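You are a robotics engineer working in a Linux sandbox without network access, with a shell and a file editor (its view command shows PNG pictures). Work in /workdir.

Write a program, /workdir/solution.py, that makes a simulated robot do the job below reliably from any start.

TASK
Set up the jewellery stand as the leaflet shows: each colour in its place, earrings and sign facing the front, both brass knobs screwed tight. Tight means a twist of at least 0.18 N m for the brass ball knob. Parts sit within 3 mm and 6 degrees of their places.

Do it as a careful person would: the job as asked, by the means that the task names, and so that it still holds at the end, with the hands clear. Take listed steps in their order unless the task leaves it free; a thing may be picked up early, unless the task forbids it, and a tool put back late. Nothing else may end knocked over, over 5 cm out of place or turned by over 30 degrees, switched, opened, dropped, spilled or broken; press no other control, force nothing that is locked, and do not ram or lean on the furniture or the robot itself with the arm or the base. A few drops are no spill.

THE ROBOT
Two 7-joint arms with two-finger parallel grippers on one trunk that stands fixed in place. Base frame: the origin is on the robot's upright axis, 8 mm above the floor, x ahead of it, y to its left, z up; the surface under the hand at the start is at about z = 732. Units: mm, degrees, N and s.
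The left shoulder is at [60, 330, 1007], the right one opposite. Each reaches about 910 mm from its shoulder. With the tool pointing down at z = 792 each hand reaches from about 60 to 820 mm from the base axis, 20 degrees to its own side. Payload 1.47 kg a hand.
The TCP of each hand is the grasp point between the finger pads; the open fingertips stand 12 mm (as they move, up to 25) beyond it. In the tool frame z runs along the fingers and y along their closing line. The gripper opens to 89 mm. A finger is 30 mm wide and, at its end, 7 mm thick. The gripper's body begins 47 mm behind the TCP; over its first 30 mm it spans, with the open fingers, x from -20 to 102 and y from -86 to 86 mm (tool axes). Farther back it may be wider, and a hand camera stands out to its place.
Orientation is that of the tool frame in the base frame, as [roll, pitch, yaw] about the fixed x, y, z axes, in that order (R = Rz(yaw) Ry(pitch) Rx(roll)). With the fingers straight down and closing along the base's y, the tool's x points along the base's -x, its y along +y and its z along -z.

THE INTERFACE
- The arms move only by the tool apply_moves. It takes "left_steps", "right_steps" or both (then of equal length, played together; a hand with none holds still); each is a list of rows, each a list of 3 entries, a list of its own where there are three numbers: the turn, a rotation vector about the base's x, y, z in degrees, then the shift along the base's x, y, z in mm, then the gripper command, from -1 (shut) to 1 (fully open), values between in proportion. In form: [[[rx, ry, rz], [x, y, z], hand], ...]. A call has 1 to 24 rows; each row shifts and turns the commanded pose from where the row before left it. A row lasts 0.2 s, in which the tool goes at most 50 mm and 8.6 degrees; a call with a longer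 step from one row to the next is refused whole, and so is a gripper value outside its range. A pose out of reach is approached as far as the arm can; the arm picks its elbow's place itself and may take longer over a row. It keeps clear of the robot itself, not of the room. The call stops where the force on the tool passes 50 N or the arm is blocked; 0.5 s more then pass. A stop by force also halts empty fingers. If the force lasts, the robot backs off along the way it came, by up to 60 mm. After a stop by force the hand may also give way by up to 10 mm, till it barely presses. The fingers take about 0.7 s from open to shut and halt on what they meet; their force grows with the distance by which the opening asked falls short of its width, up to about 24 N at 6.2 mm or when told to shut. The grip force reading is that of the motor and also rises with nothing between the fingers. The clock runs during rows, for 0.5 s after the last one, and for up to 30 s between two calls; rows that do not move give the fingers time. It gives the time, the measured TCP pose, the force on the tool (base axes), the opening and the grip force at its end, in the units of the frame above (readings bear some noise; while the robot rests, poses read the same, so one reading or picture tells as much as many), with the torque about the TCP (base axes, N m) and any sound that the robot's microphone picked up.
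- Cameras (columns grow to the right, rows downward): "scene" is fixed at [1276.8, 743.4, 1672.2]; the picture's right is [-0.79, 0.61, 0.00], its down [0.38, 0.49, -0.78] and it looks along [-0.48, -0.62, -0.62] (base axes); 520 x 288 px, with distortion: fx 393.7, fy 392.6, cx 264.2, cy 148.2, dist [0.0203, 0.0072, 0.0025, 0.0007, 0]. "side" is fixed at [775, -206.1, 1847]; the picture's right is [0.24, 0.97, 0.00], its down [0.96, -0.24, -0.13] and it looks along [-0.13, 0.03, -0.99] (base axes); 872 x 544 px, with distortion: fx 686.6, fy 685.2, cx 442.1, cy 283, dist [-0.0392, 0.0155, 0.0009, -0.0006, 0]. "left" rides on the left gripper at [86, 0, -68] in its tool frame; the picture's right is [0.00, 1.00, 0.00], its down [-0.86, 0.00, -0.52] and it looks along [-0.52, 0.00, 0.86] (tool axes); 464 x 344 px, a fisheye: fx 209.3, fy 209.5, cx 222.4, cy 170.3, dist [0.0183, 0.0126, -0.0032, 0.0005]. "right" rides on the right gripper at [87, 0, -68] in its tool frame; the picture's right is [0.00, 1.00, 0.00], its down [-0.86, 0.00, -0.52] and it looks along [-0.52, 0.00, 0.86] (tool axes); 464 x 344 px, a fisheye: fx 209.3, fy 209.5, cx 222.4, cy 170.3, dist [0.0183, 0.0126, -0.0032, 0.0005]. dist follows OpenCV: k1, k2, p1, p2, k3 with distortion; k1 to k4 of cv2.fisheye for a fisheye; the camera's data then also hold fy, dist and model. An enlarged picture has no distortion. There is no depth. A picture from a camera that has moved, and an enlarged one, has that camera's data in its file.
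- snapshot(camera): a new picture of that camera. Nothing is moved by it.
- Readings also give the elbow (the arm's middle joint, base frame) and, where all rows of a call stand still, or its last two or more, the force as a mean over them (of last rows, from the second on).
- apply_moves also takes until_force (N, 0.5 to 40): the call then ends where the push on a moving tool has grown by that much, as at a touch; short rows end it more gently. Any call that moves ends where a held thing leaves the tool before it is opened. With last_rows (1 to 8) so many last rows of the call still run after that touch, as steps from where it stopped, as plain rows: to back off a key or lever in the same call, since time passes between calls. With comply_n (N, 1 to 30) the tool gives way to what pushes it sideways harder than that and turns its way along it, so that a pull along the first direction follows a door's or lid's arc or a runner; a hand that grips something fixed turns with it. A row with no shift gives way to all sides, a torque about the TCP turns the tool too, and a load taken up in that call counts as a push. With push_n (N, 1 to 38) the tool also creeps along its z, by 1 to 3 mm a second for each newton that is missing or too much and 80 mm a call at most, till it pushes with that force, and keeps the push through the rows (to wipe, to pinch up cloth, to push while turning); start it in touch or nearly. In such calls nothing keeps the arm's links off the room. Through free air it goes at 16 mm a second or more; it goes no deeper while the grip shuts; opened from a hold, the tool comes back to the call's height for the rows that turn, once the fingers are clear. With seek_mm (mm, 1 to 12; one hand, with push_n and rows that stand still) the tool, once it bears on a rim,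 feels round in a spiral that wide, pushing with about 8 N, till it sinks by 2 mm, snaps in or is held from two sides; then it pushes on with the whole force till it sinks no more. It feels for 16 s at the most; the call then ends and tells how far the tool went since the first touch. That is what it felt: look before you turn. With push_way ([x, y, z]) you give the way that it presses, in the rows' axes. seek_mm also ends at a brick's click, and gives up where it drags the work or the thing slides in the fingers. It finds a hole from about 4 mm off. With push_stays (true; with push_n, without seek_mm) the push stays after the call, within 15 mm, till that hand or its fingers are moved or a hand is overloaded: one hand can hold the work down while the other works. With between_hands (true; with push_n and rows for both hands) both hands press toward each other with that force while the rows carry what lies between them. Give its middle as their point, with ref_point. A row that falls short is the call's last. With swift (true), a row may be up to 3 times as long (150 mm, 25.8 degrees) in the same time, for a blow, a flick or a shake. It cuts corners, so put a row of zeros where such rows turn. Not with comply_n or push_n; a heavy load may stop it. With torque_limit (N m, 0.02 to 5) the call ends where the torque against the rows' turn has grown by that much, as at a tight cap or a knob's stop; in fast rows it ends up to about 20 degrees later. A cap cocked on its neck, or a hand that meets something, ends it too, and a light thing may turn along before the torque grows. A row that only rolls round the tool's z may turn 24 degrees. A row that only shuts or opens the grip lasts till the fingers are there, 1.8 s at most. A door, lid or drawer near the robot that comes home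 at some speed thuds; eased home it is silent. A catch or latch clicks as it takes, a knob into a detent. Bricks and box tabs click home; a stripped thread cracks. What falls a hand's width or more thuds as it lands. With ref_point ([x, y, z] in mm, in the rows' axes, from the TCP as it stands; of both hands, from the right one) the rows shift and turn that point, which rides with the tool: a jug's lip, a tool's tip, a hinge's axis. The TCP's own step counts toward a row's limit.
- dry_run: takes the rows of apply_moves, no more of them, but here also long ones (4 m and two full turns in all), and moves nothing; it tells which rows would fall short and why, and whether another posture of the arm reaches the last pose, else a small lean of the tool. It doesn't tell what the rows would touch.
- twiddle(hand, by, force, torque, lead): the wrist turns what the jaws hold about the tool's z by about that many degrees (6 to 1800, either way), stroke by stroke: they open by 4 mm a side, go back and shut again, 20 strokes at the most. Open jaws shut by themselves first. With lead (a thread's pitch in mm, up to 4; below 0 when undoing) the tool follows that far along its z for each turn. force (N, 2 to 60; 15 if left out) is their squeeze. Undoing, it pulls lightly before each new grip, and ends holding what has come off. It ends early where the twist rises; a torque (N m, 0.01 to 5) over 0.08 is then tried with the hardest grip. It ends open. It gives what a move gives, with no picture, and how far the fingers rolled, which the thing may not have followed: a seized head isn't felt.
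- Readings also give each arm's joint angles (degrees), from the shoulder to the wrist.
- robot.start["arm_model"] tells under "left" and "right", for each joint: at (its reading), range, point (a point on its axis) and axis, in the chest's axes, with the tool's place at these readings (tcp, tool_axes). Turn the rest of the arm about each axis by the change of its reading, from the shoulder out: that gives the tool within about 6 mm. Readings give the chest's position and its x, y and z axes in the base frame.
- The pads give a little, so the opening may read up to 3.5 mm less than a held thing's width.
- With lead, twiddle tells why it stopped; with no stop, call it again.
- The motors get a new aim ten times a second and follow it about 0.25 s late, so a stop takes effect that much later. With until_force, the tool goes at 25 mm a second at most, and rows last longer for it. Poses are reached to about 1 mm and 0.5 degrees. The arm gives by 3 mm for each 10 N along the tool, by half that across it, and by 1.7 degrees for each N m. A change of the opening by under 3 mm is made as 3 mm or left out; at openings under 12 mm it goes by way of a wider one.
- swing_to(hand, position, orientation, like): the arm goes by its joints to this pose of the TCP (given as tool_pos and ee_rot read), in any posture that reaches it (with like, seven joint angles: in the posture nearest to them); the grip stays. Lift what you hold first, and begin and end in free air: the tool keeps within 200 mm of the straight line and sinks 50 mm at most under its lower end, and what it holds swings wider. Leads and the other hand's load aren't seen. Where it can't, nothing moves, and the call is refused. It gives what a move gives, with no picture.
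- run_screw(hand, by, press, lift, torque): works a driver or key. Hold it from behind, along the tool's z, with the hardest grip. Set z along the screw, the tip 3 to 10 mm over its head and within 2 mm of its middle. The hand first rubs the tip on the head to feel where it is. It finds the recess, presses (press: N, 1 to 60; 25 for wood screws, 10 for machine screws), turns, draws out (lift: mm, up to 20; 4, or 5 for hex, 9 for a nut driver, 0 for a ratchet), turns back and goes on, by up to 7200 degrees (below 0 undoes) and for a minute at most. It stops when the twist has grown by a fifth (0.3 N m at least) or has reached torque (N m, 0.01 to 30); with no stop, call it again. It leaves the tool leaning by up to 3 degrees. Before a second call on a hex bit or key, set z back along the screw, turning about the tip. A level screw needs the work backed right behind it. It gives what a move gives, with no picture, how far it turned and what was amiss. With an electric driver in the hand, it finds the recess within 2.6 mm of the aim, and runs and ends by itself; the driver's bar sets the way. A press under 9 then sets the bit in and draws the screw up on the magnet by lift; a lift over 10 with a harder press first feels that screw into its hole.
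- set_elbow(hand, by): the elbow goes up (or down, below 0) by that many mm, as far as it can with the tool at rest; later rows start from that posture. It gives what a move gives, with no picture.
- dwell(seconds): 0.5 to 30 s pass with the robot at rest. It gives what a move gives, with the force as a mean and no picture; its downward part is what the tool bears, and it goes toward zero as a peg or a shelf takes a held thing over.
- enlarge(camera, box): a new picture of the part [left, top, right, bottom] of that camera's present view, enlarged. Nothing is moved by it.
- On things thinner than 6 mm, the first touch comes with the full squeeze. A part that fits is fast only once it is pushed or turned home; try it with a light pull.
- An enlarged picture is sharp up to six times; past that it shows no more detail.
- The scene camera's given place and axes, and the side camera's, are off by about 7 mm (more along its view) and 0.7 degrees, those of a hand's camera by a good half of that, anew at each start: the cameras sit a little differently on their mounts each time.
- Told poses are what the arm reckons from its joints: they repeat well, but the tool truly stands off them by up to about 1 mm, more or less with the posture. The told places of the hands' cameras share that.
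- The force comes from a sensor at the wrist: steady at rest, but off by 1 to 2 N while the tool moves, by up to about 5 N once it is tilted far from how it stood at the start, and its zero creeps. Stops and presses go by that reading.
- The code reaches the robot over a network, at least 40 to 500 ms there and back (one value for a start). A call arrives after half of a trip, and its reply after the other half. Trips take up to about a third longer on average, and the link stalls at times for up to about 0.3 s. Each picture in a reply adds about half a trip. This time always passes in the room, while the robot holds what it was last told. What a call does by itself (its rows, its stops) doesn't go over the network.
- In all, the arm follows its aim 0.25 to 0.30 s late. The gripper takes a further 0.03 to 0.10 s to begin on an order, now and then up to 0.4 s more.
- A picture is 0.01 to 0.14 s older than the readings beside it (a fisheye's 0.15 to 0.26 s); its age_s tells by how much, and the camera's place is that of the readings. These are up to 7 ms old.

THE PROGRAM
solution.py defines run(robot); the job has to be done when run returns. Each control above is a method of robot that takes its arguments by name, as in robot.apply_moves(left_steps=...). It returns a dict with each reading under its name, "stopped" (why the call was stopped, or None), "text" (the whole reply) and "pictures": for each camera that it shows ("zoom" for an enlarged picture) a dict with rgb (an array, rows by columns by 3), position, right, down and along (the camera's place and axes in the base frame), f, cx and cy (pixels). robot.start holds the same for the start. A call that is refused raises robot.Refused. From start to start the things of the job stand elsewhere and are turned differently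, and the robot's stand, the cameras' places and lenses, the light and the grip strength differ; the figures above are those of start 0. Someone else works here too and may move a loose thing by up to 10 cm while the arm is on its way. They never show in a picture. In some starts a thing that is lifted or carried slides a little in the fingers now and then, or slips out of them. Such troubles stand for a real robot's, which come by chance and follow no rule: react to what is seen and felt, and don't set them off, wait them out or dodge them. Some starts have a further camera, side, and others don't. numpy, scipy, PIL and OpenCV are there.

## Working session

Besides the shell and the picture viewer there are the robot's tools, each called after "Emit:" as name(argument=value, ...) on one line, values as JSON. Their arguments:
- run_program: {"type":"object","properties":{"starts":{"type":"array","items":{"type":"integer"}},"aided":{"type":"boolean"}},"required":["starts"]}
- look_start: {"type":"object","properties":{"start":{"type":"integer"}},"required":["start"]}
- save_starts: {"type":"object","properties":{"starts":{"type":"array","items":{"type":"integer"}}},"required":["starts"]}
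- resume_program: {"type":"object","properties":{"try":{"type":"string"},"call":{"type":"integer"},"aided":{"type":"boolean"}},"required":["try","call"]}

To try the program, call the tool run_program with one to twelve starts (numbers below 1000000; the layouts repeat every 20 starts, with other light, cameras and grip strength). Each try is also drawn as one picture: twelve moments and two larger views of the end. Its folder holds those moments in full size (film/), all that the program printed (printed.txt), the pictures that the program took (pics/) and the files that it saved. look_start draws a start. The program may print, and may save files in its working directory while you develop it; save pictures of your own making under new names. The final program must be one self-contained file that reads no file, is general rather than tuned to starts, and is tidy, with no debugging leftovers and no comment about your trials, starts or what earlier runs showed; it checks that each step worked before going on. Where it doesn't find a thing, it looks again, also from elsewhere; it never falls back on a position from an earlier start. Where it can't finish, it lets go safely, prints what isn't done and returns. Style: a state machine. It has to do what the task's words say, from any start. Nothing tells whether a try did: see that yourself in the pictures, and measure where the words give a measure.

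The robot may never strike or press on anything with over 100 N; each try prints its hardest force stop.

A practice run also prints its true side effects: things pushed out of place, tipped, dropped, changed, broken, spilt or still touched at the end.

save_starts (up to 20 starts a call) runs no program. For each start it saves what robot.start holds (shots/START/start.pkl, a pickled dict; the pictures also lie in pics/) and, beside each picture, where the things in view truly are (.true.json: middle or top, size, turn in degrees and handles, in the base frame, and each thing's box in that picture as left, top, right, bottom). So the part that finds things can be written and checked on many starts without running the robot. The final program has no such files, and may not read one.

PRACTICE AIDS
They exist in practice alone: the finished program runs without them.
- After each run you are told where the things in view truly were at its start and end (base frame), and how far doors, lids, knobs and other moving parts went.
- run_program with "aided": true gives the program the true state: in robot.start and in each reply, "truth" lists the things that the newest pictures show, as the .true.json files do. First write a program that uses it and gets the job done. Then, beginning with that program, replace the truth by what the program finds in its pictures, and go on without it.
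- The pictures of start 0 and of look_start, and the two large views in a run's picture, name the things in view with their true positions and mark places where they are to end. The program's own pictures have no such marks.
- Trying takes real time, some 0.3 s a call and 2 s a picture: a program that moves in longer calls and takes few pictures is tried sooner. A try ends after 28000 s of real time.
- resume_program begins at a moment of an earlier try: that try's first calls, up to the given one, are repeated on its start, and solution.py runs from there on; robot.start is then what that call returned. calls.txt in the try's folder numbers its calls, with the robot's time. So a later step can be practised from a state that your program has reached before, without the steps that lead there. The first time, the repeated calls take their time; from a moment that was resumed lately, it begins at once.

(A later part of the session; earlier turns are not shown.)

```bash
cd /workdir && cat src/35_scene.py dbg.py; cat x.py
```

```text
# ---------------------------------------------------------------------------
# The scene: where things are, and how they are found in pictures
# ---------------------------------------------------------------------------

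SURE, LIKELY, FAINT = 0.6, 0.45, 0.3


@dataclass(eq=False)
class Thing:
    kind: str
    colour: str
    pose: np.ndarray = None

    @property
    def shape(self):
        return SHAPES[self.kind]

    @property
    def middle(self):
        return apply(self.pose, self.shape.middle)

    def __str__(self):
        return f"{self.colour} {self.kind}"


def centred(shape, orientation, point):
    """The pose with that orientation that has the shape's middle at the point."""
    return shift(*(point - apply(orientation, shape.middle))) @ orientation


@functools.lru_cache(maxsize=None)
def attitudes(kind, leaning):
    """The orientations in which to look for a part: those in which it rests, or all that there are."""
    def round_trip(period, step):
        return np.linspace(0, period, max(1, round(period / step)), endpoint=False)

    if leaning:
        return [turn(yaw * Z) @ turn(tilt * Y) @ turn(spin * Z) for tilt in range(10, 180, 20)
                for yaw in round_trip(360, 20 / np.sin(np.radians(tilt))) for spin in round_trip(SYMMETRY[kind], 22)]
    step = np.clip(np.degrees(4 / SHAPES[kind].radius), 4, 20)
    return [turn(yaw * Z) @ turn(tilt * Y) for tilt, period in RESTS[kind] for yaw in round_trip(period, step)]


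class Scene:
    def __init__(self):
        self.table = NOMINAL_TABLE
        self.fixed = {kind: Thing(kind, "grey" if "tray" in kind else "cream") for kind in (*BOARDS, "leaflet")}
        self.plinth, self.leaflet = self.fixed["plinth"], self.fixed["leaflet"]
        self.boards = [self.fixed[kind] for kind in BOARDS]
        kinds = {"post": ["gold"] * 2, "bridge": ["walnut"], "knob": ["gold"] * 2, "cone": ["grey"] * 3,
                 **LEAFLET_COLOURS, "sign": ["black"]}
        self.parts = [Thing(kind, colour) for kind, colours in kinds.items() for colour in colours]

    def known(self, *but):
        return [t for t in (*self.fixed.values(), *self.parts) if t.pose is not None and t not in but]

    def solids(self, *but):
        return [(thing.shape, thing.pose) for thing in self.known(*but)]

    def without(self, *parts):
        scene = copy.copy(self)
        scene.parts = [part for part in self.parts if part not in parts]
        return scene

    @property
    def row(self):
        """The plinth's frame, turned round if need be so that its x points away from the robot."""
        return self.plinth.pose @ turn(180 * Z * (self.plinth.pose[0, 0] < 0))

    def places(self, kind):
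        """The poses in which the stand holds parts of a kind."""
        return [self.plinth.pose @ shift(*place) for place in PLACES[kind]]

    def tray_of(self, kind):
        return self.fixed["frame tray" if kind in ("post", "bridge", "knob", "cone") else "jewellery tray"]

    def tray_seats(self, kind):
        """The poses in which their tray holds parts of a kind."""
        return [self.tray_of(kind).pose @ shift(*place) for place in TRAY_SEATS.get(kind, ())]

    def ground(self, points):
        """The height of the table, tray or plinth under each point."""
        heights = np.full(len(points), self.table)
        for board in self.known(self.leaflet, *self.parts):
            local = apply(inverse(board.pose), points)
            for corners in board.shape.corners:
                over = ((local > corners.min(0)) & (local < corners.max(0)))[:, :2].all(1)
                heights[over] = self.table + corners[:, 2].max()
        return heights

    def board_under(self, pose):
        return next((board for board in self.boards
                     if (np.abs(apply(inverse(board.pose), pose[:3, 3])) < board.shape.half_size)[:2].all()), None)

    def gap_below(self, shape, pose):
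        points = apply(pose, np.vstack([shape.cloud, shape.points]))
        return float((points[:, 2] - self.ground(points)).min())

    def landings(self, shape, orientation, picture, ray):
        """The poses along a line of sight in which a shape touches the table, a tray or the plinth."""
        lowest = self.table - apply(centred(shape, orientation, np.zeros(3)), shape.cloud)[:, 2].min()
        poses = [centred(shape, orientation, picture.at_height(ray, lowest + level))
                 for level in np.arange(0, PLINTH_TOP + 1, 2)]
        return [pose for pose in poses if abs(self.gap_below(shape, pose)) < 1.5] or poses[:1]

    def tidied(self, thing, pose):
        """The plainest of the poses that look the same: flat on the ground if nearly so, a round part's y level."""
        shape = thing.shape
        if thing.kind in ("ring", "bridge") and pose[2, 2] < 0:
            pose = pose @ turn(180 * Y, shape.middle)
        if tilt_of(pose) < 60 / shape.radius and thing.kind in STANDING:
            pose = turn(swing(pose[:3, 2], Z), apply(pose, shape.middle)) @ pose
        if abs(self.gap_below(shape, pose)) < 2.4:
            pose = shift(z=-self.gap_below(shape, pose)) @ pose
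        if SYMMETRY[thing.kind]:
            return pose
        board = min(self.boards, key=lambda b: b.shape.distance(apply(inverse(b.pose), pose[None, :3, 3]))[0])
        level = np.cross(Z, pose[:3, 2]) if tilt_of(pose) > 8 else board.pose[:3, 1]
        return pose @ turn((heading(level @ pose[:3, :3]) - 90) * Z)

    def rate(self, thing, pose, pictures):
        """How well the pictures bear out that a thing has this pose (0 to 1)."""
        solids = self.solids(thing)
        scores, weights = np.transpose([likeness(p, thing.shape, thing.colour, pose, solids) for p in pictures])
        return float(scores @ weights / max(weights.sum(), 0.5))

    def overlaps(self, thing, pose):
        points = apply(pose, thing.shape.middle + 0.8 * (thing.shape.points - thing.shape.middle))
        return any((shape.distance(apply(inverse(place), points)) < 0).mean() > 0.3
                   for shape, place in self.solids(thing, *self.boards))

    def find_fixed(self, thing, pictures, middle, reach, yaws):
        """Look for the plinth, a tray or the leaflet. Returns how well the best pose is borne out, and that pose."""
        shape, guesses = thing.shape, []
        middle = np.array([*middle[:2], self.table + shape.middle[2]])
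        for picture in pictures:
            finder = Finder(picture, middle, reach + shape.radius, 4.0)
            slid = [(*finder.slide(shape, thing.colour, centred(shape, turn(yaw * Z), middle), reach), yaw)
                    for yaw in yaws]
            guesses += [centred(shape, turn(yaw * Z), picture.at_height(ray, middle[2]))
                        for _, ray, yaw in sorted(slid, key=lambda entry: -entry[0])[:2]]
        solids, rise = self.solids(thing), 20 if thing is self.plinth else 2
        poses = [fit(pictures, shape, guess, solids, 16, rise) for guess in guesses]
        if thing is self.plinth:
            poses += [pose @ turn(180 * Z) for pose in poses]

        def support(pose):
            scores, counts = np.transpose([edge_support(p, shape, fit([p], shape, pose, solids, 4, 10, 1), solids)
                                           for p in pictures])
            return float(scores @ counts / max(counts.sum(), 120))

        return max(((support(pose), pose) for pose in poses), key=lambda entry: entry[0])

    def find_leaflet(self, pictures):
        """Look for the leaflet, which stands between the robot and the plinth."""
        shape = self.leaflet.shape

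        def support(pose, slack):
            scores, counts = np.transpose([edge_support(picture, shape, pose, [], slack) for picture in pictures])
            return float(scores @ counts / max(counts.sum(), 60))

        guesses = [self.row @ shift(x, y) @ turn(yaw * Z) for x in range(-230, -110, 20)
                   for y in range(-120, 121, 30) for yaw in (-8, 0, 8)]
        guesses.sort(key=lambda pose: -support(pose, 8))
        poses = [fit(pictures, shape, guess, [], 16, 0.1) for guess in guesses[:8]]
        return max(((support(pose, 2), pose) for pose in poses), key=lambda entry: entry[0])

    def guesses(self, thing, picture, middle, reach, orientations, spots):
        """Scores and rough poses of a loose part that a picture may show within reach mm of a point."""
        shape, found = thing.shape, []
        middle, near = np.array([*middle[:2], self.table + TRAY_TOP]), max(18.0, 0.8 * shape.radius)
        finder = Finder(picture, middle, reach + shape.radius, max(1.0, shape.radius / 60),
                        self.solids(thing, *self.boards))
        for pixel in finder.spots(thing.colour, near, spots):
            point = picture.at_height(finder.view.ray(pixel), middle[2] + 5)
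            slid = [(*finder.slide(shape, thing.colour, centred(shape, o, point), near), o) for o in orientations]
            slid.sort(key=lambda entry: -entry[0])
            least = 0.8 * slid[0][0]
            for _ in range(3):
                found += slid[:1]
                slid = [entry for entry in slid if entry[0] > least and angle(entry[2][:3, 2], found[-1][2][:3, 2]) > 35]
        found.sort(key=lambda entry: -entry[0])
        distinct = [(score, ray, o) for rank, (score, ray, o) in enumerate(found)
                    if not any(angle(ray, other) < 0.7 and angle(o[:3, 2], p[:3, 2]) < 10 for _, other, p in found[:rank])]
        return [(score, pose) for score, ray, orientation in distinct[:8]
                for pose in self.landings(shape, orientation, picture, ray)]

    def best_of(self, thing, poses, pictures):
        rated = [(self.rate(thing, pose, pictures), pose) for pose in poses if not self.overlaps(thing, pose)]
        return max(rated, key=lambda entry: entry[0], default=(0.0, None))

    def find_seated(self, thing, pictures, middle, reach):
        """Look for a part in the seats near a point. Returns the best rating and its pose."""
        seats = [seat for seat in self.tray_seats(thing.kind) + self.places(thing.kind)
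                 if norm((seat[:3, 3] - middle)[:2]) < reach and not self.overlaps(thing, seat)]
        return self.best_of(thing, [fit(pictures, thing.shape, seat, self.solids(thing), near, 0.5, 1.0, 3.0)
                                    for seat in seats for near in (2.5, 6)], pictures)

    def turned_round(self, thing, pictures):
        """Whether the pictures show a card or the sign facing the other way than its pose says."""
        rating = self.rate(thing, thing.pose, pictures)
        return SYMMETRY[thing.kind] == 360 and self.rate(thing, thing.pose @ turn(180 * Z), pictures) > 1.12 * rating

    def find_loose(self, thing, pictures, middle, reach, leaning=False):
        """Look for a part that rests, or leans on something, near a point. Returns the best rating and its pose."""
        spots, solids = 3 if leaning else 30 if thing.colour in ("grey", "black") else 8, self.solids(thing)
        guesses = [guess for picture in pictures
                   for guess in self.guesses(thing, picture, middle, reach, attitudes(thing.kind, leaning), spots)]
        guesses = [pose for _, pose in sorted(guesses, key=lambda entry: -entry[0])]
        level = [fit(pictures, thing.shape, pose, solids, 2.5, 0.7, 1.0) for pose in guesses[:12] if not leaning]
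        tilted = [fit(pictures, thing.shape, pose, solids, 4, 3.0, 12.0) for pose in guesses[:12 if leaning else 3]]
        return self.best_of(thing, level + tilted, pictures)

    def find(self, thing, pictures, middle, reach):
        """Look for a part within reach mm of a point, in the likelier poses first. Returns a rating and the pose."""
        best = self.find_seated(thing, pictures, middle, reach)
        for leaning, enough in ((False, LIKELY), (True, SURE)):
            if best[0] > enough:
                break
            score, pose = self.find_loose(thing, pictures, middle, reach, leaning)
            if score > best[0] + 0.04 * leaning:
                best = score, pose
        return best

    def room(self, shape, pose, *but, most=12.0):
        """The gap between a shape and the table and the things on it, measured up to most mm."""
        gap = min(most, apply(pose, shape.cloud)[:, 2].min() - self.table)
        for thing in self.known(*but):
            doubt = 4.0 * (thing is self.leaflet)
            if gap > -1:
                gap = gap_between((shape, pose), (thing.shape, thing.pose), gap + doubt) - doubt
        return gap

    def in_the_way(self, part, poses):
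        """The other parts that a part would touch in any of these poses, except those that it is built onto."""
        def built_in(other):
            return other.kind != part.kind and any(norm((place - other.pose)[:3, 3]) < 7 for place in self.places(other.kind))

        return [other for other in self.known(part, *self.fixed.values()) if not built_in(other)
                and any(gap_between((part.shape, pose), (other.shape, other.pose), 3) < 3 for pose in poses)]

    def overshadowed(self):
        """The low parts beside the plinth, which the finished frame would make hard to reach."""
        return [part for part in self.known(*self.fixed.values()) if not self.board_under(part.pose)
                and apply(part.pose, part.shape.cloud)[:, 2].max() < self.table + PLINTH_TOP + 1
                and gap_between((part.shape, part.pose), (self.plinth.shape, self.plinth.pose), 45) < 45]

    def room_for_balls(self, middles, radii, *but):
        """The same for each of several sets of balls."""
        points = middles.reshape(-1, 3)
        gaps = [points[:, 2] - self.table] + [
            thing.shape.distance(apply(inverse(thing.pose), points)) if thing.shape.radius > 50
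            else norm(points - thing.middle) - thing.shape.radius for thing in self.known(*but)]
        return (np.min(gaps, axis=0).reshape(middles.shape[:2]) - radii).min(1)

    def anchor(self, board, pictures, *but):
        """Measure a board afresh and shift what lies on it along. Returns that shift, or None if the board is gone."""
        solids = self.solids(board)
        pose = fit(pictures, board.shape, board.pose, solids, 6, 3 if board is self.plinth else 0.01, spin=2)
        if max(edge_support(picture, board.shape, pose, solids)[0] for picture in pictures) < LIKELY:
            return None
        change = pose @ inverse(board.pose)
        for thing in [board] + [part for part in self.known(*self.fixed.values(), *but) if self.board_under(part.pose) is board]:
            thing.pose = change @ thing.pose
        return change

    def true_place(self, kind, place, pictures):
        """A place on the stand, corrected for the play of the part that bears it."""
        bearer = FITS[kind][0]
        if bearer == "plinth":
            return place
        drawn = min(self.places(bearer), key=lambda pose: norm((pose - place)[:3, 3]))
        solids = self.solids(*(part for part in self.parts if part.kind == bearer))
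        return fit(pictures, SHAPES[bearer], drawn, solids, 1.6, 0.01, spin=0.5) @ inverse(drawn) @ place

    def calibrate(self, cameras, views, finger_views):
        """Measure how the cameras sit on the hands, together with the place of the plinth."""
        def nudge(values):
            return shift(*values[:3]) @ turn(values[3:6])

        def as_seen(picture, pose_of):
            first, eye = 6 * cameras.index(picture.camera), picture.pose
            return lambda values: eye @ inverse(nudge(values[first:])) @ inverse(eye) @ pose_of(values)

        def plinth_pose(values):
            return shift(*values[12:15]) @ self.plinth.pose @ turn(values[15] * Z)

        for reach in (6, 1.6):
            sights = [(view, self.plinth.shape, as_seen(view, plinth_pose), self.solids(self.plinth)) for view in views]
            sights += [(view, finger_shape(view.opening), as_seen(view, lambda _, tool=view.tool: tool), None)
                       for view in finger_views]
            result = adjust(sights, [4, 4, 4, 0.6, 0.6, 0.6] * 2 + [10, 10, 10, 2], reach)
            for index, camera in enumerate(cameras):
                camera.mount = camera.mount @ nudge(result[6 * index:])
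            self.plinth.pose = plinth_pose(result)
        self.table = self.plinth.pose[2, 3]
        for tray in self.boards[1:]:
            tray.pose[2, 3] = self.table
            tray.pose = fit(views, tray.shape, tray.pose, self.solids(tray), 10, 0.01)

    def balance_colours(self, picture):
        """Take the camera's colour cast from the nearer tray, which is plain grey."""
        tray = min(self.boards[1:], key=lambda board: norm(board.middle - picture.eye))
        points = apply(tray.pose, list(itertools.product(range(-90, 91, 10), range(-120, 121, 10), [TRAY_TOP])))
        grey = np.maximum(np.median(sample(picture.rgb, picture.project(points)[None])[0], axis=0), 1)
        picture.camera.gains = np.float32(grey[1] / grey)
import pickle,time,os,sys
np.set_printoptions(precision=1,suppress=True,linewidth=200)
LOG=open('log.txt','w');CALLS=[0];PICS=[];OLD={}
def log(*a): print(*a,file=LOG,flush=True)
def d(a,b): return np.r_[(b-a)[:3,3],turn_between(a,b)]
_call=Link.call
def call(self,name,**k):
    CALLS[0]+=1;r=_call(self,name,**k)
    snd=[l for l in r['text'].split('\n') if l.lower().startswith(('sound','heard','micro'))]
    if r.get('stopped') or snd: log('   call',CALLS[0],name,r.get('stopped'),snd)
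    return r
Link.call=call
def keep(f):
    def g(self,*a):
        p=f(self,*a);p.n=CALLS[0];p.side=self.side;PICS.append(p);return p
    return g
Hand.zoom=keep(Hand.zoom);Hand.snapshot=keep(Hand.snapshot)
_fit=fit
def fit(pictures,shape,pose,blockers,*a,**k):
    r=_fit(pictures,shape,pose,blockers,*a,**k);who=sys._getframe(1).f_code.co_name
    if who.startswith('on_') or who in('anchor','true_place'):
        nm=[n for n,s in SHAPES.items() if s is shape][0];m=shift(*shape.middle)
        fr=_fit(pictures,shape,r,blockers,1.6,5,3,3)
        log('   fit',who,nm,d(pose@m,r@m),'sup',np.array([100*edge_support(p,shape,r,blockers)[0] for p in pictures]).round(),'free',d(r@m,fr@m))
    return r
_regrip=Hand.regrip
def regrip(self,p):
    old=self.grip;r=_regrip(self,p);m=shift(*self.held.shape.middle)
    log('   regrip',r,d(old@m,self.grip@m),'sup %.2f'%edge_support(p,self.held.shape,self.held.pose,self.scene.solids(self.held))[0]);return r
Hand.regrip=regrip
_press=Hand.press
def press(self,*a):
    t=self.tool;_press(self,*a);log('   press',d(t,self.tool)[:3],self.reading('force'))
Hand.press=press
def save(job,state):
    sc=job.scene;pics=[]
    for p in PICS:
        im=np.ascontiguousarray(p.shot['rgb'][:,:,::-1])
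        for t in sc.known():
            _,px,_=p.outline(t.shape,t.pose,sc.solids(t))
            for u,v in np.round(px).astype(int): im[v,u]=(0,0,255) if t.colour not in('red','pink') else (255,255,0)
        cv2.imwrite('o%04d_%s.png'%(p.n,job.last),im)
        pics.append((p.n,p.side,p.opening,p.shot))
    PICS.clear();OLD.setdefault(CALLS[0],[]).extend(pics);pics=OLD[CALLS[0]];link=job.hands[0].link;keepers=link.robot,link.readings;link.robot=link.readings=None
    with open('j%04d.pkl'%CALLS[0],'wb') as f: Pk(f).dump((job,state.name if state else None,pics))
    link.robot,link.readings=keepers
class Pk(pickle.Pickler):
    def persistent_id(self,o): return o.__name__ if isinstance(o,type) and globals().get(o.__name__) is o else None
class Un(pickle.Unpickler):
    def persistent_load(self,n): return globals()[n]
class Stop(Exception): pass
def traced(name):
    f=getattr(Job,name)
    def g(self):
        self.last=name[3:]+'_'+self.step.kind+('X' if self.step.keep_off else str(self.step.index));t0=time.process_time();old=self.part.pose if self.part else None
        if STOP(self,name[3:]): raise Stop()
        try: r=f(self)
        except Setback as e: log(CALLS[0],self.last,'SETBACK',e);save(self,State.RECOVER);raise
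        x='';h=self.hand;p=self.part
        if name=='on_survey': x=[self.scene.table,self.scene.plinth.middle]+[d(h.camera.told,h.camera.mount) for h in self.hands]+[str(p) for p in self.scene.parts if p.pose is None]
        if name=='on_locate': x=str(p),p.middle,'tilt %.0f'%angle(p.pose[:3,2],Z),'' if old is None else d(old,p.pose)[:3]
        if name=='on_plan' and r==State.APPROACH: m=self.move;x=m.hand.side,'cost %.1f'%m.cost,'drag'*m.drags,'goal' if m.put.station.goal else m.put.station.pose[:3,3],'lean %.0f/%.0f tilt %.0f'%(angle(self.tool_for_pick()[:3,2],-Z),angle((m.put.station.pose@m.put.variant@m.grasp.pose)[:3,2],-Z),tilt_of(m.put.station.pose@m.put.variant)),m.pick.opening,m.put.opening
        if name=='on_mount': x=h.side,len(self.stroke),'lean %.0f'%angle(self.stroke[0][:3,2],-Z)
        if name=='on_tighten': x=r.name,self.turned
        if name in('on_grasp','on_carry'): x=h.opening,h.reading('grasp_force'),h.reading('force')
        if name=='on_seat': x=r.name,d(self.tool_over(self.target,0),h.tool),h.reading('force')
        if name=='on_verify': x=self.step.done,apply(inverse(self.place(self.step)),p.middle)-p.shape.middle
        if name not in('on_choose','on_release','on_screw','on_approach','on_carry','on_align') or r==State.CARRY: log(CALLS[0],self.last,*x,'%.0fs'%(time.process_time()-t0))
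        save(self,r);return r
    setattr(Job,name,g)
STOP=lambda job,name:False
RESUME=None
def AFTER(job): pass
def run(robot):
    for n in dir(Job):
        if n.startswith('on_'): traced(n)
    t0=time.time()
    if RESUME:
        job,state,_=Un(open('/workdir/runs/%s/j%04d.pkl'%RESUME,'rb')).load();state=State[state];CALLS[0]=RESUME[1]
        link=job.hands[0].link;link.robot,link.readings=robot,dict(robot.start)
    else: job,state=Job(robot),State.SURVEY
    try: job.run(state)
    except Stop: AFTER(job)
    print('real %.0f s, cpu %.0f s'%(time.time()-t0,time.process_time()))
```

```bash
cd /workdir && cat src/20_kit.py src/30_pictures.py
```

```text
# ---------------------------------------------------------------------------
# The kit. In each thing's own frame x is its front and z = 0 its underside.
# ---------------------------------------------------------------------------

OPEN = 88.9
NOMINAL_TABLE = 738.0
PLINTH_TOP, TRAY_TOP, RAIL_TOP = 24.0, 16.0, 24.0
POST_FLOOR, SLOT_FLOOR, POCKET_FLOOR, TRAY_FLOOR = 9.5, 12.0, 19.0, 4.0
POST_SHOULDER, POST_HEIGHT, BRIDGE_THICKNESS, PEG, COLLAR_TOP = 86.3, 106.6, 12.0, 9.0, 20.0
KNOB_WIDTH, THREAD_TURNS = 25, 6
POST_X, POST_YS = -66.0, (-122.0, 122.0)
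CONE_YS = (-62.0, 0.0, 62.0)
SLOT_X, SLOT_YS = -4.0, (-75.0, 0.0, 75.0)
FRONT_X, POCKET_YS, SIGN_Y = 60.0, (-110.0, -40.0, 30.0), 106.0
TRAY_POST_YS, TRAY_CONE_YS = (-116.0, -56.0), (5.0, 60.0, 115.0)
TRAY_SLOT_X, TRAY_SLOT_YS = -74.8, (-88.0, 0.0, 88.0)

# The leaflet's colours, from left to right as seen from the front.
LEAFLET_COLOURS = {
    "ring": ("gold", "red", "teal"),
    "card": ("pink", "blue", "yellow"),
    "pad": ("green", "purple", "orange"),
}

# Hue, its tolerance, and the range of saturation, in light that makes the trays neutral.
COLOURS = {
    "gold": (44, 14, 0.22, 1.1), "walnut": (23, 10, 0.22, 0.62), "orange": (25, 10, 0.55, 1.1),
    "yellow": (48, 12, 0.4, 1.1), "green": (132, 16, 0.3, 1.1), "teal": (176, 18, 0.1, 1.1),
    "blue": (213, 16, 0.16, 1.1), "purple": (274, 20, 0.22, 1.1), "pink": (355, 20, 0.11, 0.5),
    "red": (359, 10, 0.33, 1.1), "grey": (0, 999, -1, 0.1), "black": (0, 999, -1, 0.3),
    "cream": (0, 999, -1, 0.16),
}


def finger_tip(opening):
    """How far the fingertips stand beyond the TCP; their links swing out as they close."""
    return np.sqrt(55.0 ** 2 - (opening / 2 - 9.0) ** 2) - 29.9


@functools.lru_cache(maxsize=None)
def hand_shape(opening, whole=True):
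    """The gripper in the tool frame: the whole of it, or only what its own camera sees."""
    shape, tip, half = Shape(), finger_tip(opening), opening / 2
    knuckle = np.interp(opening, [0, 45, OPEN], [53, 73, 87])
    profile = [(15.7, -40), (15.7, -3), (14.8, -0.9), (12.7, 0)]
    for side in (-1, 1):
        shape.piece([[sign * x, side * (half + y), tip + z] for x, z in profile for sign in (-1, 1) for y in (0, 7)])
        shape.box((-7.5, 7.5), (side * (half + 6), side * (half + 14)), (tip - 40, tip - 6), edges=False)
        shape.box((-15, 15), (side * (half + 2), side * (half + 19)), (tip - 56, tip - 38), edges=False)
        shape.box((-10, 10), (side * (half + 10), side * (half + 35)), (tip - 75, tip - 50), edges=False)
        shape.box((-7, 7), (side * 30, side * knuckle), (-90, tip - 60), edges=False)
    shape.box((-24, 24), (-53, 53), (-85, -47), edges=False).box((-37, 37), (-51, 51), (-150, -85), edges=False)
    if whole:
        shape.box((-58, -30), (-20, 20), (-122, -76), edges=False).box((37, 75), (-6, 6), (-125, -88), edges=False)
        shape.box((74, 110), (-14, 14), (-96, -60), edges=False)
    return shape


def finger_shape(opening):
    """The fingers with the edges that they show to the hand camera."""
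    shape, tip, half = Shape(1.0), finger_tip(opening), opening / 2 + 0.1
    for side in (-1, 1):
        shape.box((-14, 14), (side * (half + 1), side * (half + 6)), (tip - 30, tip - 2), edges=False)
        shape.line([-15.1, side * half, tip - 32], [-15.1, side * half, tip - 4.5])
        shape.line([-12, side * half, tip - 0.8], [12, side * half, tip - 0.8])
        shape.line([15.6, side * (half + 7), tip - 18], [15.6, side * (half + 7), tip - 4.5])
        shape.line([14.7, side * (half + 2.5), tip - 0.9], [14.7, side * (half + 6.5), tip - 0.9], 0.4)
        shape.line([7.5, side * (half + 14), tip - 28], [7.5, side * (half + 14), tip - 12])
    return shape


def plinth_shape():
    shape = Shape(2.5).box((-95, 95), (-150, 150), (0, PLINTH_TOP), edges=False)
    shape.oblong(0, 0, PLINTH_TOP, 190, 300, 5.0).oblong(FRONT_X, SIGN_Y, PLINTH_TOP, 6.1, 61.1)
    for x, ys, size in ((POST_X, POST_YS, (16.5, 16.5)), (SLOT_X, SLOT_YS, (5.5, 53)), (FRONT_X, POCKET_YS, (43, 43))):
        for y in ys:
            shape.oblong(x, y, PLINTH_TOP, *size)
    return shape


def leaflet_shape():
    """The leaning sheet, with its origin in the middle of its lower edge, and the prop behind it."""
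    rounding = 2 * unit([way for way in itertools.product((-1, 0, 1), repeat=3) if any(way)])
    sheet = np.vstack([rounding + [-2, y, z] for y in (-208, 208) for z in (2, 298)])
    shape = Shape(8.0).piece(apply(turn(-30 * Y), sheet))
    shape.loop(apply(turn(-30 * Y), [[0, -210, 3], [0, 210, 3], [0, 210, 300], [0, -210, 300]]))
    return shape.piece([[x, y, z] for x, z in ((-6, 0), (-200, 0), (-200, 5), (-135, 215)) for y in (-205, 205)])


def bridge_shape():
    shape = Shape(1.2).box((-21, 21), (-140, 140), (0, BRIDGE_THICKNESS), spacing=3.0)
    for radius, ys in ((3.85, POST_YS), (4.2, CONE_YS)):
        for y in ys:
            shape.rim(radius, BRIDGE_THICKNESS, y=y)
    return shape


def knob_shape():
    shape = Shape(1.5).lathe((12.65, 0.4), (12.65, 11), (12, 12), rims=(0, 1, 2)).lathe((9, 12), (5, 14), rims=(0,))
    return shape.lathe((5, 14), (5, 17), rims=()).lathe((5, 17), (8, 20), (8, 24), (4.5, 27.2), (1, 29.5), rims=(1, 2))


def ring_shape():
    shape, outer, inner = Shape(1.5), circle(11.65, 0, 16), circle(9.35, 0, 16)
    for i in range(16):
        wall = np.array([outer[i - 1], outer[i], inner[i - 1], inner[i]])
        shape.piece(np.vstack([wall, wall + 7.6 * Z]))
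    shape.rounds.append(((11.65, 0.5), (11.65, 7.5)))
    return shape.rim(11.65, 0.55).rim(11.65, 7.6).rim(9.15, 0).rim(9.15, 8.45)


def card_shape():
    shape = Shape(2.0).box((-1.2, 1.2), (-25, 25), (0, 64))
    for y in (-11, 11):
        shape.box((1.2, 7.8), (y - 2.2, y + 2.2), (28.8, 33.2), edges=False)
        shape.loop(circle(3.3, 4.5, 12)[:, ::-1] + [0, y, 31])
        shape.box((1.2, 4.5), (y - 2, y + 2), (34.5, 47.5), edges=False)
    return shape.trimmed([4.5], (-12, -10, 10, 12), (28.7, 33.3))


def pad_shape():
    shape = Shape(2.5).box((-19.8, 19.8), (-19.8, 19.8), (0, 15.9)).lathe((10, 15.9), (9, 22), rims=())
    return shape.trimmed((-3, 0, 3), (-3, 0, 3), [22.1])


def sign_shape():
    shape = Shape(2.0).box((-1.5, 1.5), (-29, 29), (0, 52))
    shape.loop([[1.5, -26, 17], [1.5, 26, 17], [1.5, 26, 49], [1.5, -26, 49]])
    return shape.trimmed([1.5], (-22, 0, 22), (20, 32, 46))


def frame_tray_shape():
    shape = Shape(2.5).box((-100, 100), (-150, 150), (0, TRAY_TOP), spacing=6.0)
    for y in TRAY_CONE_YS:
        shape.rim(4.6, TRAY_TOP, POST_X, y)
    for y in TRAY_POST_YS:
        shape.oblong(POST_X, y, TRAY_TOP, 16.5, 16.5)
    for y in (-90, 90):
        shape.box((35, 89), (y - 5, y + 5), (TRAY_TOP, RAIL_TOP), edges=False)
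    return shape


def jewellery_tray_shape():
    shape = Shape(4.0).box((-110, 110), (-135, 135), (0, TRAY_TOP), spacing=6.0)
    for y in TRAY_SLOT_YS:
        shape.oblong(TRAY_SLOT_X, y, TRAY_TOP, 3.4, 54.4)
    return shape


SHAPES = {
    "plinth": plinth_shape(),
    "leaflet": leaflet_shape(),
    "frame tray": frame_tray_shape(),
    "jewellery tray": jewellery_tray_shape(),
    "post": Shape(1.2).box((-6.9, 6.9), (-6.9, 6.9), (0, POST_SHOULDER), spacing=2.5)
                      .lathe((3, POST_SHOULDER), (3, POST_HEIGHT)),
    "bridge": bridge_shape(),
    "knob": knob_shape(),
    "cone": Shape(1.5).lathe((12.5, PEG), (12.5, COLLAR_TOP)).lathe((8.25, COLLAR_TOP), (3, 53))
                      .lathe((3.8, 0.5), (3.8, PEG)),
    "ring": ring_shape(),
    "card": card_shape(),
    "pad": pad_shape(),
    "sign": sign_shape(),
}
BOARDS = ("plinth", "frame tray", "jewellery tray")

# The turn about its own z after which a part looks the same; 0 for round parts.
SYMMETRY = {"post": 90, "bridge": 180, "knob": 0, "cone": 0, "ring": 0, "card": 360, "pad": 90, "sign": 360}

# The ways in which a loose part rests: its tilt about its own y, and the turn after which that looks the same.
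RESTS = {
    "post": ((0, 90), (90, 360)),
    "bridge": ((0, 180), (90, 180)),
    "knob": ((0, 0), (90, 360), (112, 360)),
    "cone": ((0, 0), (106, 360)),
    "ring": ((0, 0), (90, 180)),
    "card": ((-90, 360), (101, 360), (78, 360)),
    "pad": ((0, 90), (90, 360), (180, 90)),
    "sign": ((-90, 360), (90, 360)),
}
STANDING = ("knob", "ring", "pad")

# Where the plinth and the trays hold parts: the board, and the place in its frame.
BRIDGE_TOP = POST_FLOOR + POST_SHOULDER + BRIDGE_THICKNESS
PLACES = {
    "post": [(POST_X, y, POST_FLOOR) for y in POST_YS],
    "bridge": [(POST_X, 0, POST_FLOOR + POST_SHOULDER)],
    "knob": [(POST_X, y, BRIDGE_TOP) for y in POST_YS],
    "cone": [(POST_X, y, BRIDGE_TOP - PEG) for y in CONE_YS],
    "ring": [(POST_X, y, BRIDGE_TOP - PEG + COLLAR_TOP) for y in CONE_YS],
    "card": [(SLOT_X, y, SLOT_FLOOR) for y in SLOT_YS],
    "pad": [(FRONT_X, y, POCKET_FLOOR) for y in POCKET_YS],
    "sign": [(FRONT_X, SIGN_Y, SLOT_FLOOR)],
}
# What each part is set on or into, how far above its place it begins to engage, and from where on it counts as home.
FITS = {"post": ("plinth", 14, 4), "bridge": ("plinth", 21, 4), "knob": ("post", 9, 6.3), "cone": ("bridge", PEG, 3.5),
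        "ring": ("cone", 33, 6), "card": ("plinth", 12, 6), "pad": ("plinth", 5, 2.5), "sign": ("plinth", 12, 6)}
TRAY_SEATS = {
    "post": [(POST_X, y, TRAY_FLOOR) for y in TRAY_POST_YS],
    "bridge": [(62, 0, RAIL_TOP)],
    "cone": [(POST_X, y, TRAY_TOP - PEG) for y in TRAY_CONE_YS + TRAY_POST_YS],
    "card": [(TRAY_SLOT_X, y, TRAY_FLOOR) for y in TRAY_SLOT_YS],
    "sign": [(-12, 86, TRAY_FLOOR)],
}
# ---------------------------------------------------------------------------
# Pictures, and fitting shapes to their edges
# ---------------------------------------------------------------------------


def told_pose(shot):
    pose = shift(*shot["position"])
    pose[:3, :3] = Rotation.from_matrix(np.c_[shot["right"], shot["down"], shot["along"]]).as_matrix()
    return pose


class Camera:
    """A hand camera: its lens, its place on the tool as told and as measured, and its colour cast."""

    def __init__(self, shot, tool):
        self.told = inverse(tool) @ told_pose(shot)
        self.mount = self.told.copy()
        self.gains = np.ones(3, np.float32)
        self.wide = Picture(shot, self)


class Picture:
    """A picture of a hand camera. Blockers are the (shape, pose) pairs of the hand itself."""

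    def __init__(self, shot, camera, opening=OPEN):
        self.camera, self.opening, self.aim = camera, opening, np.eye(4)
        self.tool = told_pose(shot) @ inverse(camera.told)
        self.blockers = [(hand_shape(round(opening), False), self.tool)]
        self.develop(shot)

    def develop(self, shot):
        self.shot, self.tints = shot, {}
        self.rgb = cv2.GaussianBlur(np.asarray(shot["rgb"], np.float32), (0, 0), 0.7)
        self.size = np.array(self.rgb.shape[1::-1])
        self.slopes = [cv2.Sobel(self.rgb, -1, dx, 1 - dx, scale=1 / 8) for dx in (1, 0)]
        lit = (self.rgb.min(2) > 8) & (self.rgb.max(2) < 250)
        self.grain = max(0.3, float(np.median(norm(self.slopes[0])[lit])) if lit.any() else 0)

    @property
    def pose(self):
        return self.tool @ self.camera.mount @ self.aim

    @property
    def eye(self):
        return self.pose[:3, 3]

    def lens(self, points):
        """Pixels of points given in the camera's frame."""
        shot = self.shot
        if shot.get("model") == "fisheye":
            off_axis = np.maximum(norm(points[..., :2]), 1e-9)
            theta = np.arctan2(off_axis, points[..., 2])
            scale = theta * np.polyval([*shot["dist"][::-1], 1], np.minimum(theta, 1.6) ** 2) / off_axis
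        else:
            scale = 1 / np.maximum(points[..., 2], 1.0)
        return points[..., :2] * scale[..., None] * [shot["f"], shot.get("fy", shot["f"])] + [shot["cx"], shot["cy"]]

    def project(self, points):
        return self.lens(apply(inverse(self.pose), points))

    def covers(self, pixels, border=3):
        inside = ((pixels >= border) & (pixels <= self.size - 1 - border)).all(-1)
        if self.shot.get("model") == "fisheye":
            inside &= norm(pixels - [self.shot["cx"], self.shot["cy"]]) < 1.08 * self.shot["f"]
        return inside

    def ray(self, pixel):
        shot = self.shot
        flat = (np.asarray(pixel, float) - [shot["cx"], shot["cy"]]) / [shot["f"], shot.get("fy", shot["f"])]
        if shot.get("model") == "fisheye":
            theta = np.linspace(0, 1.5, 200)
            bent = theta * np.polyval([*shot["dist"][::-1], 1], theta ** 2)
            flat = unit(flat) * np.tan(np.interp(norm(flat), bent, theta))[..., None]
        return unit(np.insert(flat, 2, 1, axis=-1)) @ self.pose[:3, :3].T

    def at_height(self, ray, z):
        return self.eye + ray * (z - self.eye[2]) / min(ray[2], -0.05)

    def scale(self, point):
        """Pixels for each mm at a point."""
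        across = unit(np.cross(point - self.eye, self.pose[:3, 1]))
        return max(0.05, float(norm(self.project(point + across) - self.project(point))))

    def free(self, points, blockers):
        """Which of the points are in the picture and hidden by nothing."""
        seen = self.covers(self.project(points))
        if not seen.any():
            return seen
        eye, middle = self.eye, points.mean(0)
        spread, line = norm(points - middle).max(), unit(middle - eye)
        for grown, group in ((1.0, self.blockers), (-0.5, blockers)):
            for shape, pose in group:
                if norm(np.cross(apply(pose, shape.middle) - eye, line)) < 1.3 * spread + shape.radius:
                    back = inverse(pose)
                    seen[seen] = ~shape.hides(apply(back, points[seen]), apply(back, eye), grown)
        return seen

    def outline(self, shape, pose, blockers):
        """The visible edge points of a shape: in its own frame, as pixels, and their normals."""
        to_camera = inverse(self.pose) @ pose
        eye = inverse(to_camera)[:3, 3]
        points, tangents = shape.edges(eye)
        seen = ~shape.hides(points, eye, -0.12) & (np.abs((unit(points - eye) * tangents).sum(1)) < 0.97)
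        points, tangents = points[seen], tangents[seen]
        if blockers is None:
            seen = self.covers(self.lens(apply(to_camera, points)))
        else:
            seen = self.free(apply(pose, points), blockers)
        points, tangents = points[seen], tangents[seen]
        pixels = self.lens(apply(to_camera, points))
        along = unit(self.lens(apply(to_camera, points + 0.1 * tangents)) - pixels)
        return points, pixels, along[:, ::-1] * [1, -1]

    def silhouette(self, shape, pose, border):
        """A mask of the pixels that a shape covers, and the pixel at the mask's upper left corner."""
        pieces = [self.project(apply(pose, corners)) for corners in shape.corners]
        corner = np.floor(np.clip(np.vstack(pieces).min(0), -self.size, self.size)).astype(int) - border
        size = np.clip(np.vstack(pieces).max(0), corner, 2 * self.size).astype(int) + border + 2 - corner
        mask = np.zeros(size[::-1], np.uint8)
        for pixels in pieces:
            cv2.fillConvexPoly(mask, cv2.convexHull(np.int32(8 * np.clip(pixels - corner, -1e4, 1e4))), 1, shift=3)
        return mask, corner

    def tint(self, colour):
        """How well each pixel matches a colour (0 to 1)."""
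        if colour not in self.tints:
            hue, saturation, value = cv2.split(cv2.cvtColor(self.rgb * self.camera.gains, cv2.COLOR_RGB2HSV))
            saturation = saturation * np.clip((254 - self.rgb.min(2)) / 20, 0, 1)
            wanted, tolerance, least, most = COLOURS[colour]
            match = np.clip(2.5 - 2 * np.abs((hue - wanted + 180) % 360 - 180) / tolerance, 0, 1)
            match *= np.clip(0.5 + np.minimum(saturation - least, most - saturation) / 0.07, 0, 1)
            if colour == "black":
                match *= np.clip(2.5 - 4 * value / np.median(value), 0, 1)
            self.tints[colour] = match.astype(np.float32)
        return self.tints[colour]

    def from_above(self, middle, half, cell):
        """The picture redrawn on the level plane round a point, with pixels of cell mm."""
        result, count = copy.copy(self), int(half / cell)
        looking_down = shift(*self.eye) @ turn(180 * X)
        result.aim = inverse(self.pose) @ looking_down
        x, y, height = apply(inverse(looking_down), middle) / cell
        rows, columns = cell * np.mgrid[-count:count + 1, -count:count + 1]
        points = middle + np.dstack([columns, -rows, 0 * rows])
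        smooth = cv2.GaussianBlur(np.float32(self.shot["rgb"]), (0, 0), max(0.1, 0.35 * cell * self.scale(middle)))
        result.develop({"rgb": sample(smooth, self.project(points)), "f": height, "cx": count - x, "cy": count - y})
        coarse = points[::4, ::4]
        seen = np.float32(self.free(coarse.reshape(-1, 3), [])).reshape(coarse.shape[:2])
        return result, cv2.erode(cv2.resize(seen, tuple(result.size)), np.ones((5, 5)))

    def edges_near(self, pixels, normals, reach):
        """Offsets along the normals at which the picture has edges, and how clear each is (0 to 1)."""
        steps = np.arange(-np.ceil(reach) - 1, np.ceil(reach) + 2)
        spots = pixels[:, None] + steps[None, :, None] * normals[:, None]
        slope_u, slope_v, colour = (sample(image, spots) for image in (*self.slopes, self.rgb))
        nu, nv = normals[:, 0, None, None], normals[:, 1, None, None]
        across, along = norm(slope_u * nu + slope_v * nv), norm(slope_v * nu - slope_u * nv)
        before, here, after = across[:, :-2], across[:, 1:-1], across[:, 2:]
        peak = (here >= before) & (here > after) & (here > 2.5 * self.grain) & (here > 1.7 * along[:, 1:-1])
        offsets = steps[1:-1] + np.clip(0.5 * (before - after) / np.minimum(before + after - 2 * here, -1e-6), -1, 1)
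        faint = 2.5 * self.grain + 0.012 * norm(colour[:, 1:-1])
        return offsets, peak * here / (here + faint)


def sample(image, pixels):
    return cv2.remap(image, np.clip(pixels, -1e4, 1e4).astype(np.float32), None, cv2.INTER_LINEAR,
                     borderMode=cv2.BORDER_REPLICATE)


def adjust(sights, spreads, reach):
    """Find the parameters that lay shapes on the edges in pictures.

    Each sight is (picture, shape, pose as a function of the parameters, blockers). The parameters
    start at zero and are believed to lie within their spreads; edges are sought within reach mm.
    """
    spreads = np.asarray(spreads, float)
    values = np.zeros(len(spreads))
    nudges = 0.01 * np.eye(len(spreads))
    for width in [w for w in (16, 10, 6, 4, 2.5, 1.6, 1.0, 0.6) if w <= reach] + [0.4]:
        matches = []
        for picture, shape, pose_of, blockers in sights:
            pose = pose_of(values)
            points, pixels, normals = picture.outline(shape, pose, blockers)
            if len(points):
                span = max(1.5, width * picture.scale(apply(pose, points.mean(0))))
                offsets, clear = picture.edges_near(pixels, normals, min(span, 60))
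                matches.append((picture, pose_of, points, pixels, normals, span, offsets, clear))
        for narrowing in (0.6, 0.45, 0.35):
            matrix, vector = np.diag(spreads ** -2), -values * spreads ** -2
            for picture, pose_of, points, pixels, normals, span, offsets, clear in matches:
                to_camera = inverse(picture.pose)
                poses = np.array([to_camera @ pose_of(v) for v in (values, *(values + nudges))])
                seen = picture.lens(points @ poses[:, :3, :3].transpose(0, 2, 1) + poses[:, None, :3, 3])
                moved = ((seen - pixels) * normals).sum(2)
                gaps = offsets - moved[0][:, None]
                trust = clear * np.exp(-0.5 * (gaps / (narrowing * span)) ** 2)
                best = np.arange(len(points)), trust.argmax(1)
                slopes = (moved[1:] - moved[0]) / 0.01
                weighted = slopes * trust[best] / max(1.0, 0.5 * span) ** 2
                matrix += weighted @ slopes.T
                vector += weighted @ gaps[best]
            values += np.linalg.solve(matrix, vector)
    return values


def edge_support(picture, shape, pose, blockers, slack=0.3):
    """How well the picture's edges bear out a pose (0 to 1), and on how many points that rests."""
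    points, pixels, normals = picture.outline(shape, pose, blockers)
    if not len(points):
        return 0.0, 0
    span = max(0.8, slack * picture.scale(apply(pose, points.mean(0))))
    offsets, clear = picture.edges_near(pixels, normals, 2.5 * span)
    return float((np.minimum(1.4 * clear, 1) * np.exp(-0.5 * (offsets / span) ** 2)).max(1).mean()), len(points)


def fit(pictures, shape, pose, blockers, reach=4.0, rise=3.0, tilt=0.01, spin=10.0):
    """Refine a pose. Rise, tilt and spin tell how far its height and its angles may be off."""
    middle = apply(pose, shape.middle)

    def pose_of(values):
        return shift(*values[:3]) @ turn(values[3:], middle) @ pose

    sights = [(picture, shape, pose_of, blockers) for picture in pictures]
    return pose_of(adjust(sights, [2 * reach, 2 * reach, rise, tilt, tilt, spin], reach))


def likeness(picture, shape, colour, pose, blockers):
    """How well a picture shows a thing at a pose (0 to 1), and how much the picture can tell about it."""
    support, count = edge_support(picture, shape, pose, blockers, 0.4)
    mask, corner = picture.silhouette(shape, pose, 1)
    pixels = np.argwhere(mask)[::max(1, int(mask.sum()) // 150), ::-1] + corner
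    if count < 8 or not len(pixels):
        return 0.0, 0.0
    back, middle = inverse(pose), apply(pose, shape.middle)
    depths = norm(middle - picture.eye) + np.linspace(-1, 1, 15) * shape.radius
    along = picture.eye + picture.ray(pixels)[:, None] * depths[:, None]
    inside = np.maximum(shape.distance(apply(back, along).reshape(-1, 3)), 0).reshape(len(pixels), -1)
    seen = picture.free(along[np.arange(len(pixels)), inside.argmin(1)] + 1.5 * Z, blockers)
    if not seen.any():
        return 0.0, 0.0
    where = tuple(pixels[seen, ::-1].T)
    glare = picture.rgb[where].min(1) > 225
    score = support * min(1.0, 0.2 + 1.5 * np.maximum(picture.tint(colour)[where], 0.4 * glare).mean())
    trim = apply(pose, shape.trim[~shape.hides(shape.trim, apply(back, picture.eye), -0.12)])
    body = cv2.convexHull(np.float32(picture.project(apply(pose, shape.corners[0]))))
    trim = [pixel for pixel in picture.project(trim[picture.free(trim, blockers)])
            if cv2.pointPolygonTest(body, tuple(pixel), True) > 2]
    if trim:
        score *= 1.12 - 0.24 * sample(picture.tint(colour), np.array([trim])).mean()
    return score, seen.mean() * min(3.0, picture.scale(middle))


class Finder:
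    """Slides the outlines of shapes over a picture that has been redrawn from above."""

    BINS = 12

    def __init__(self, picture, middle, half, cell, blockers=()):
        self.view, seen = picture.from_above(middle, half, cell)
        self.cell, self.pad = cell, int(self.view.size[0])
        self.seen = np.pad(seen, self.pad)
        for shape, pose in blockers:
            mask, (left, top) = self.view.silhouette(shape, pose, 0)
            window = self.seen[top + self.pad:, left + self.pad:][:len(mask), :mask.shape[1]]
            window *= 1 - mask[:len(window), :window.shape[1]]
        (slope_u, slope_v), layers = self.view.slopes, []
        faint = 2.5 * self.view.grain + 0.02 * norm(self.view.rgb)
        for phase in np.arange(self.BINS) * np.pi / self.BINS:
            cosine, sine = np.float32([np.cos(phase), np.sin(phase)])
            across, along = norm(slope_u * cosine + slope_v * sine), norm(slope_v * cosine - slope_u * sine)
            clear = cv2.GaussianBlur((across > 2.8 * along) * across ** 2 / (across ** 2 + faint ** 2), (0, 0), 0.6)
            layers.append(np.pad(clear, self.pad) * self.seen)
        self.edges = np.float32(layers)
        self.edges -= cv2.blur(self.edges.mean(0), (15, 15))
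        self.tints = {}

    def tint(self, colour):
        if colour not in self.tints:
            self.tints[colour] = np.pad(self.view.tint(colour), self.pad) * self.seen
        return self.tints[colour]

    def spots(self, colour, apart, most):
        """The pixels round which there is most of a colour together with edges."""
        weight = cv2.GaussianBlur(self.tint(colour) * self.edges.max(0), (0, 0), 0.4 * apart / self.cell)
        weight, found = weight[self.pad:-self.pad, self.pad:-self.pad].copy(), []
        while len(found) < most and weight.max() > 0.02:
            found.append(np.unravel_index(weight.argmax(), weight.shape)[::-1])
            cv2.circle(weight, found[-1], int(apart / self.cell), 0, -1)
        return found

    def slide(self, shape, colour, pose, reach, blockers=None):
        """The best match within reach mm of a pose, and the line of sight on which the shape's middle then lies."""
        _, pixels, normals = self.view.outline(shape, pose, blockers)
        span, rim = int(reach / self.cell), max(2, int(4 / self.cell))
        mask, corner = self.view.silhouette(shape, pose, rim)
        left, top = corner + self.pad - span
        patch = self.tint(colour)[max(top, 0):top + len(mask) + 2 * span, max(left, 0):left + mask.shape[1] + 2 * span]
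        if len(pixels) < 8 or patch.shape != (len(mask) + 2 * span, mask.shape[1] + 2 * span):
            return 0.0, -Z
        bins = np.round(np.arctan2(normals[:, 1], normals[:, 0]) * self.BINS / np.pi).astype(int) % self.BINS
        scores = np.zeros((2 * span + 1,) * 2, np.float32)
        for layer, (u, v) in zip(bins, np.round(pixels).astype(int) + self.pad):
            scores += self.edges[layer, v - span:v + span + 1, u - span:u + span + 1]
        around = cv2.dilate(mask, np.ones((2 * rim + 1,) * 2)) - mask
        kernel = np.float32(mask / max(1, mask.sum()) - 0.5 * around / max(1, around.sum()))
        scores = scores / len(pixels) + 0.5 * cv2.matchTemplate(patch, kernel, cv2.TM_CCORR)
        moved = np.array(np.unravel_index(scores.argmax(), scores.shape)[::-1]) - span
        return float(scores.max()), self.view.ray(self.view.project(apply(pose, shape.middle)) + moved)
```

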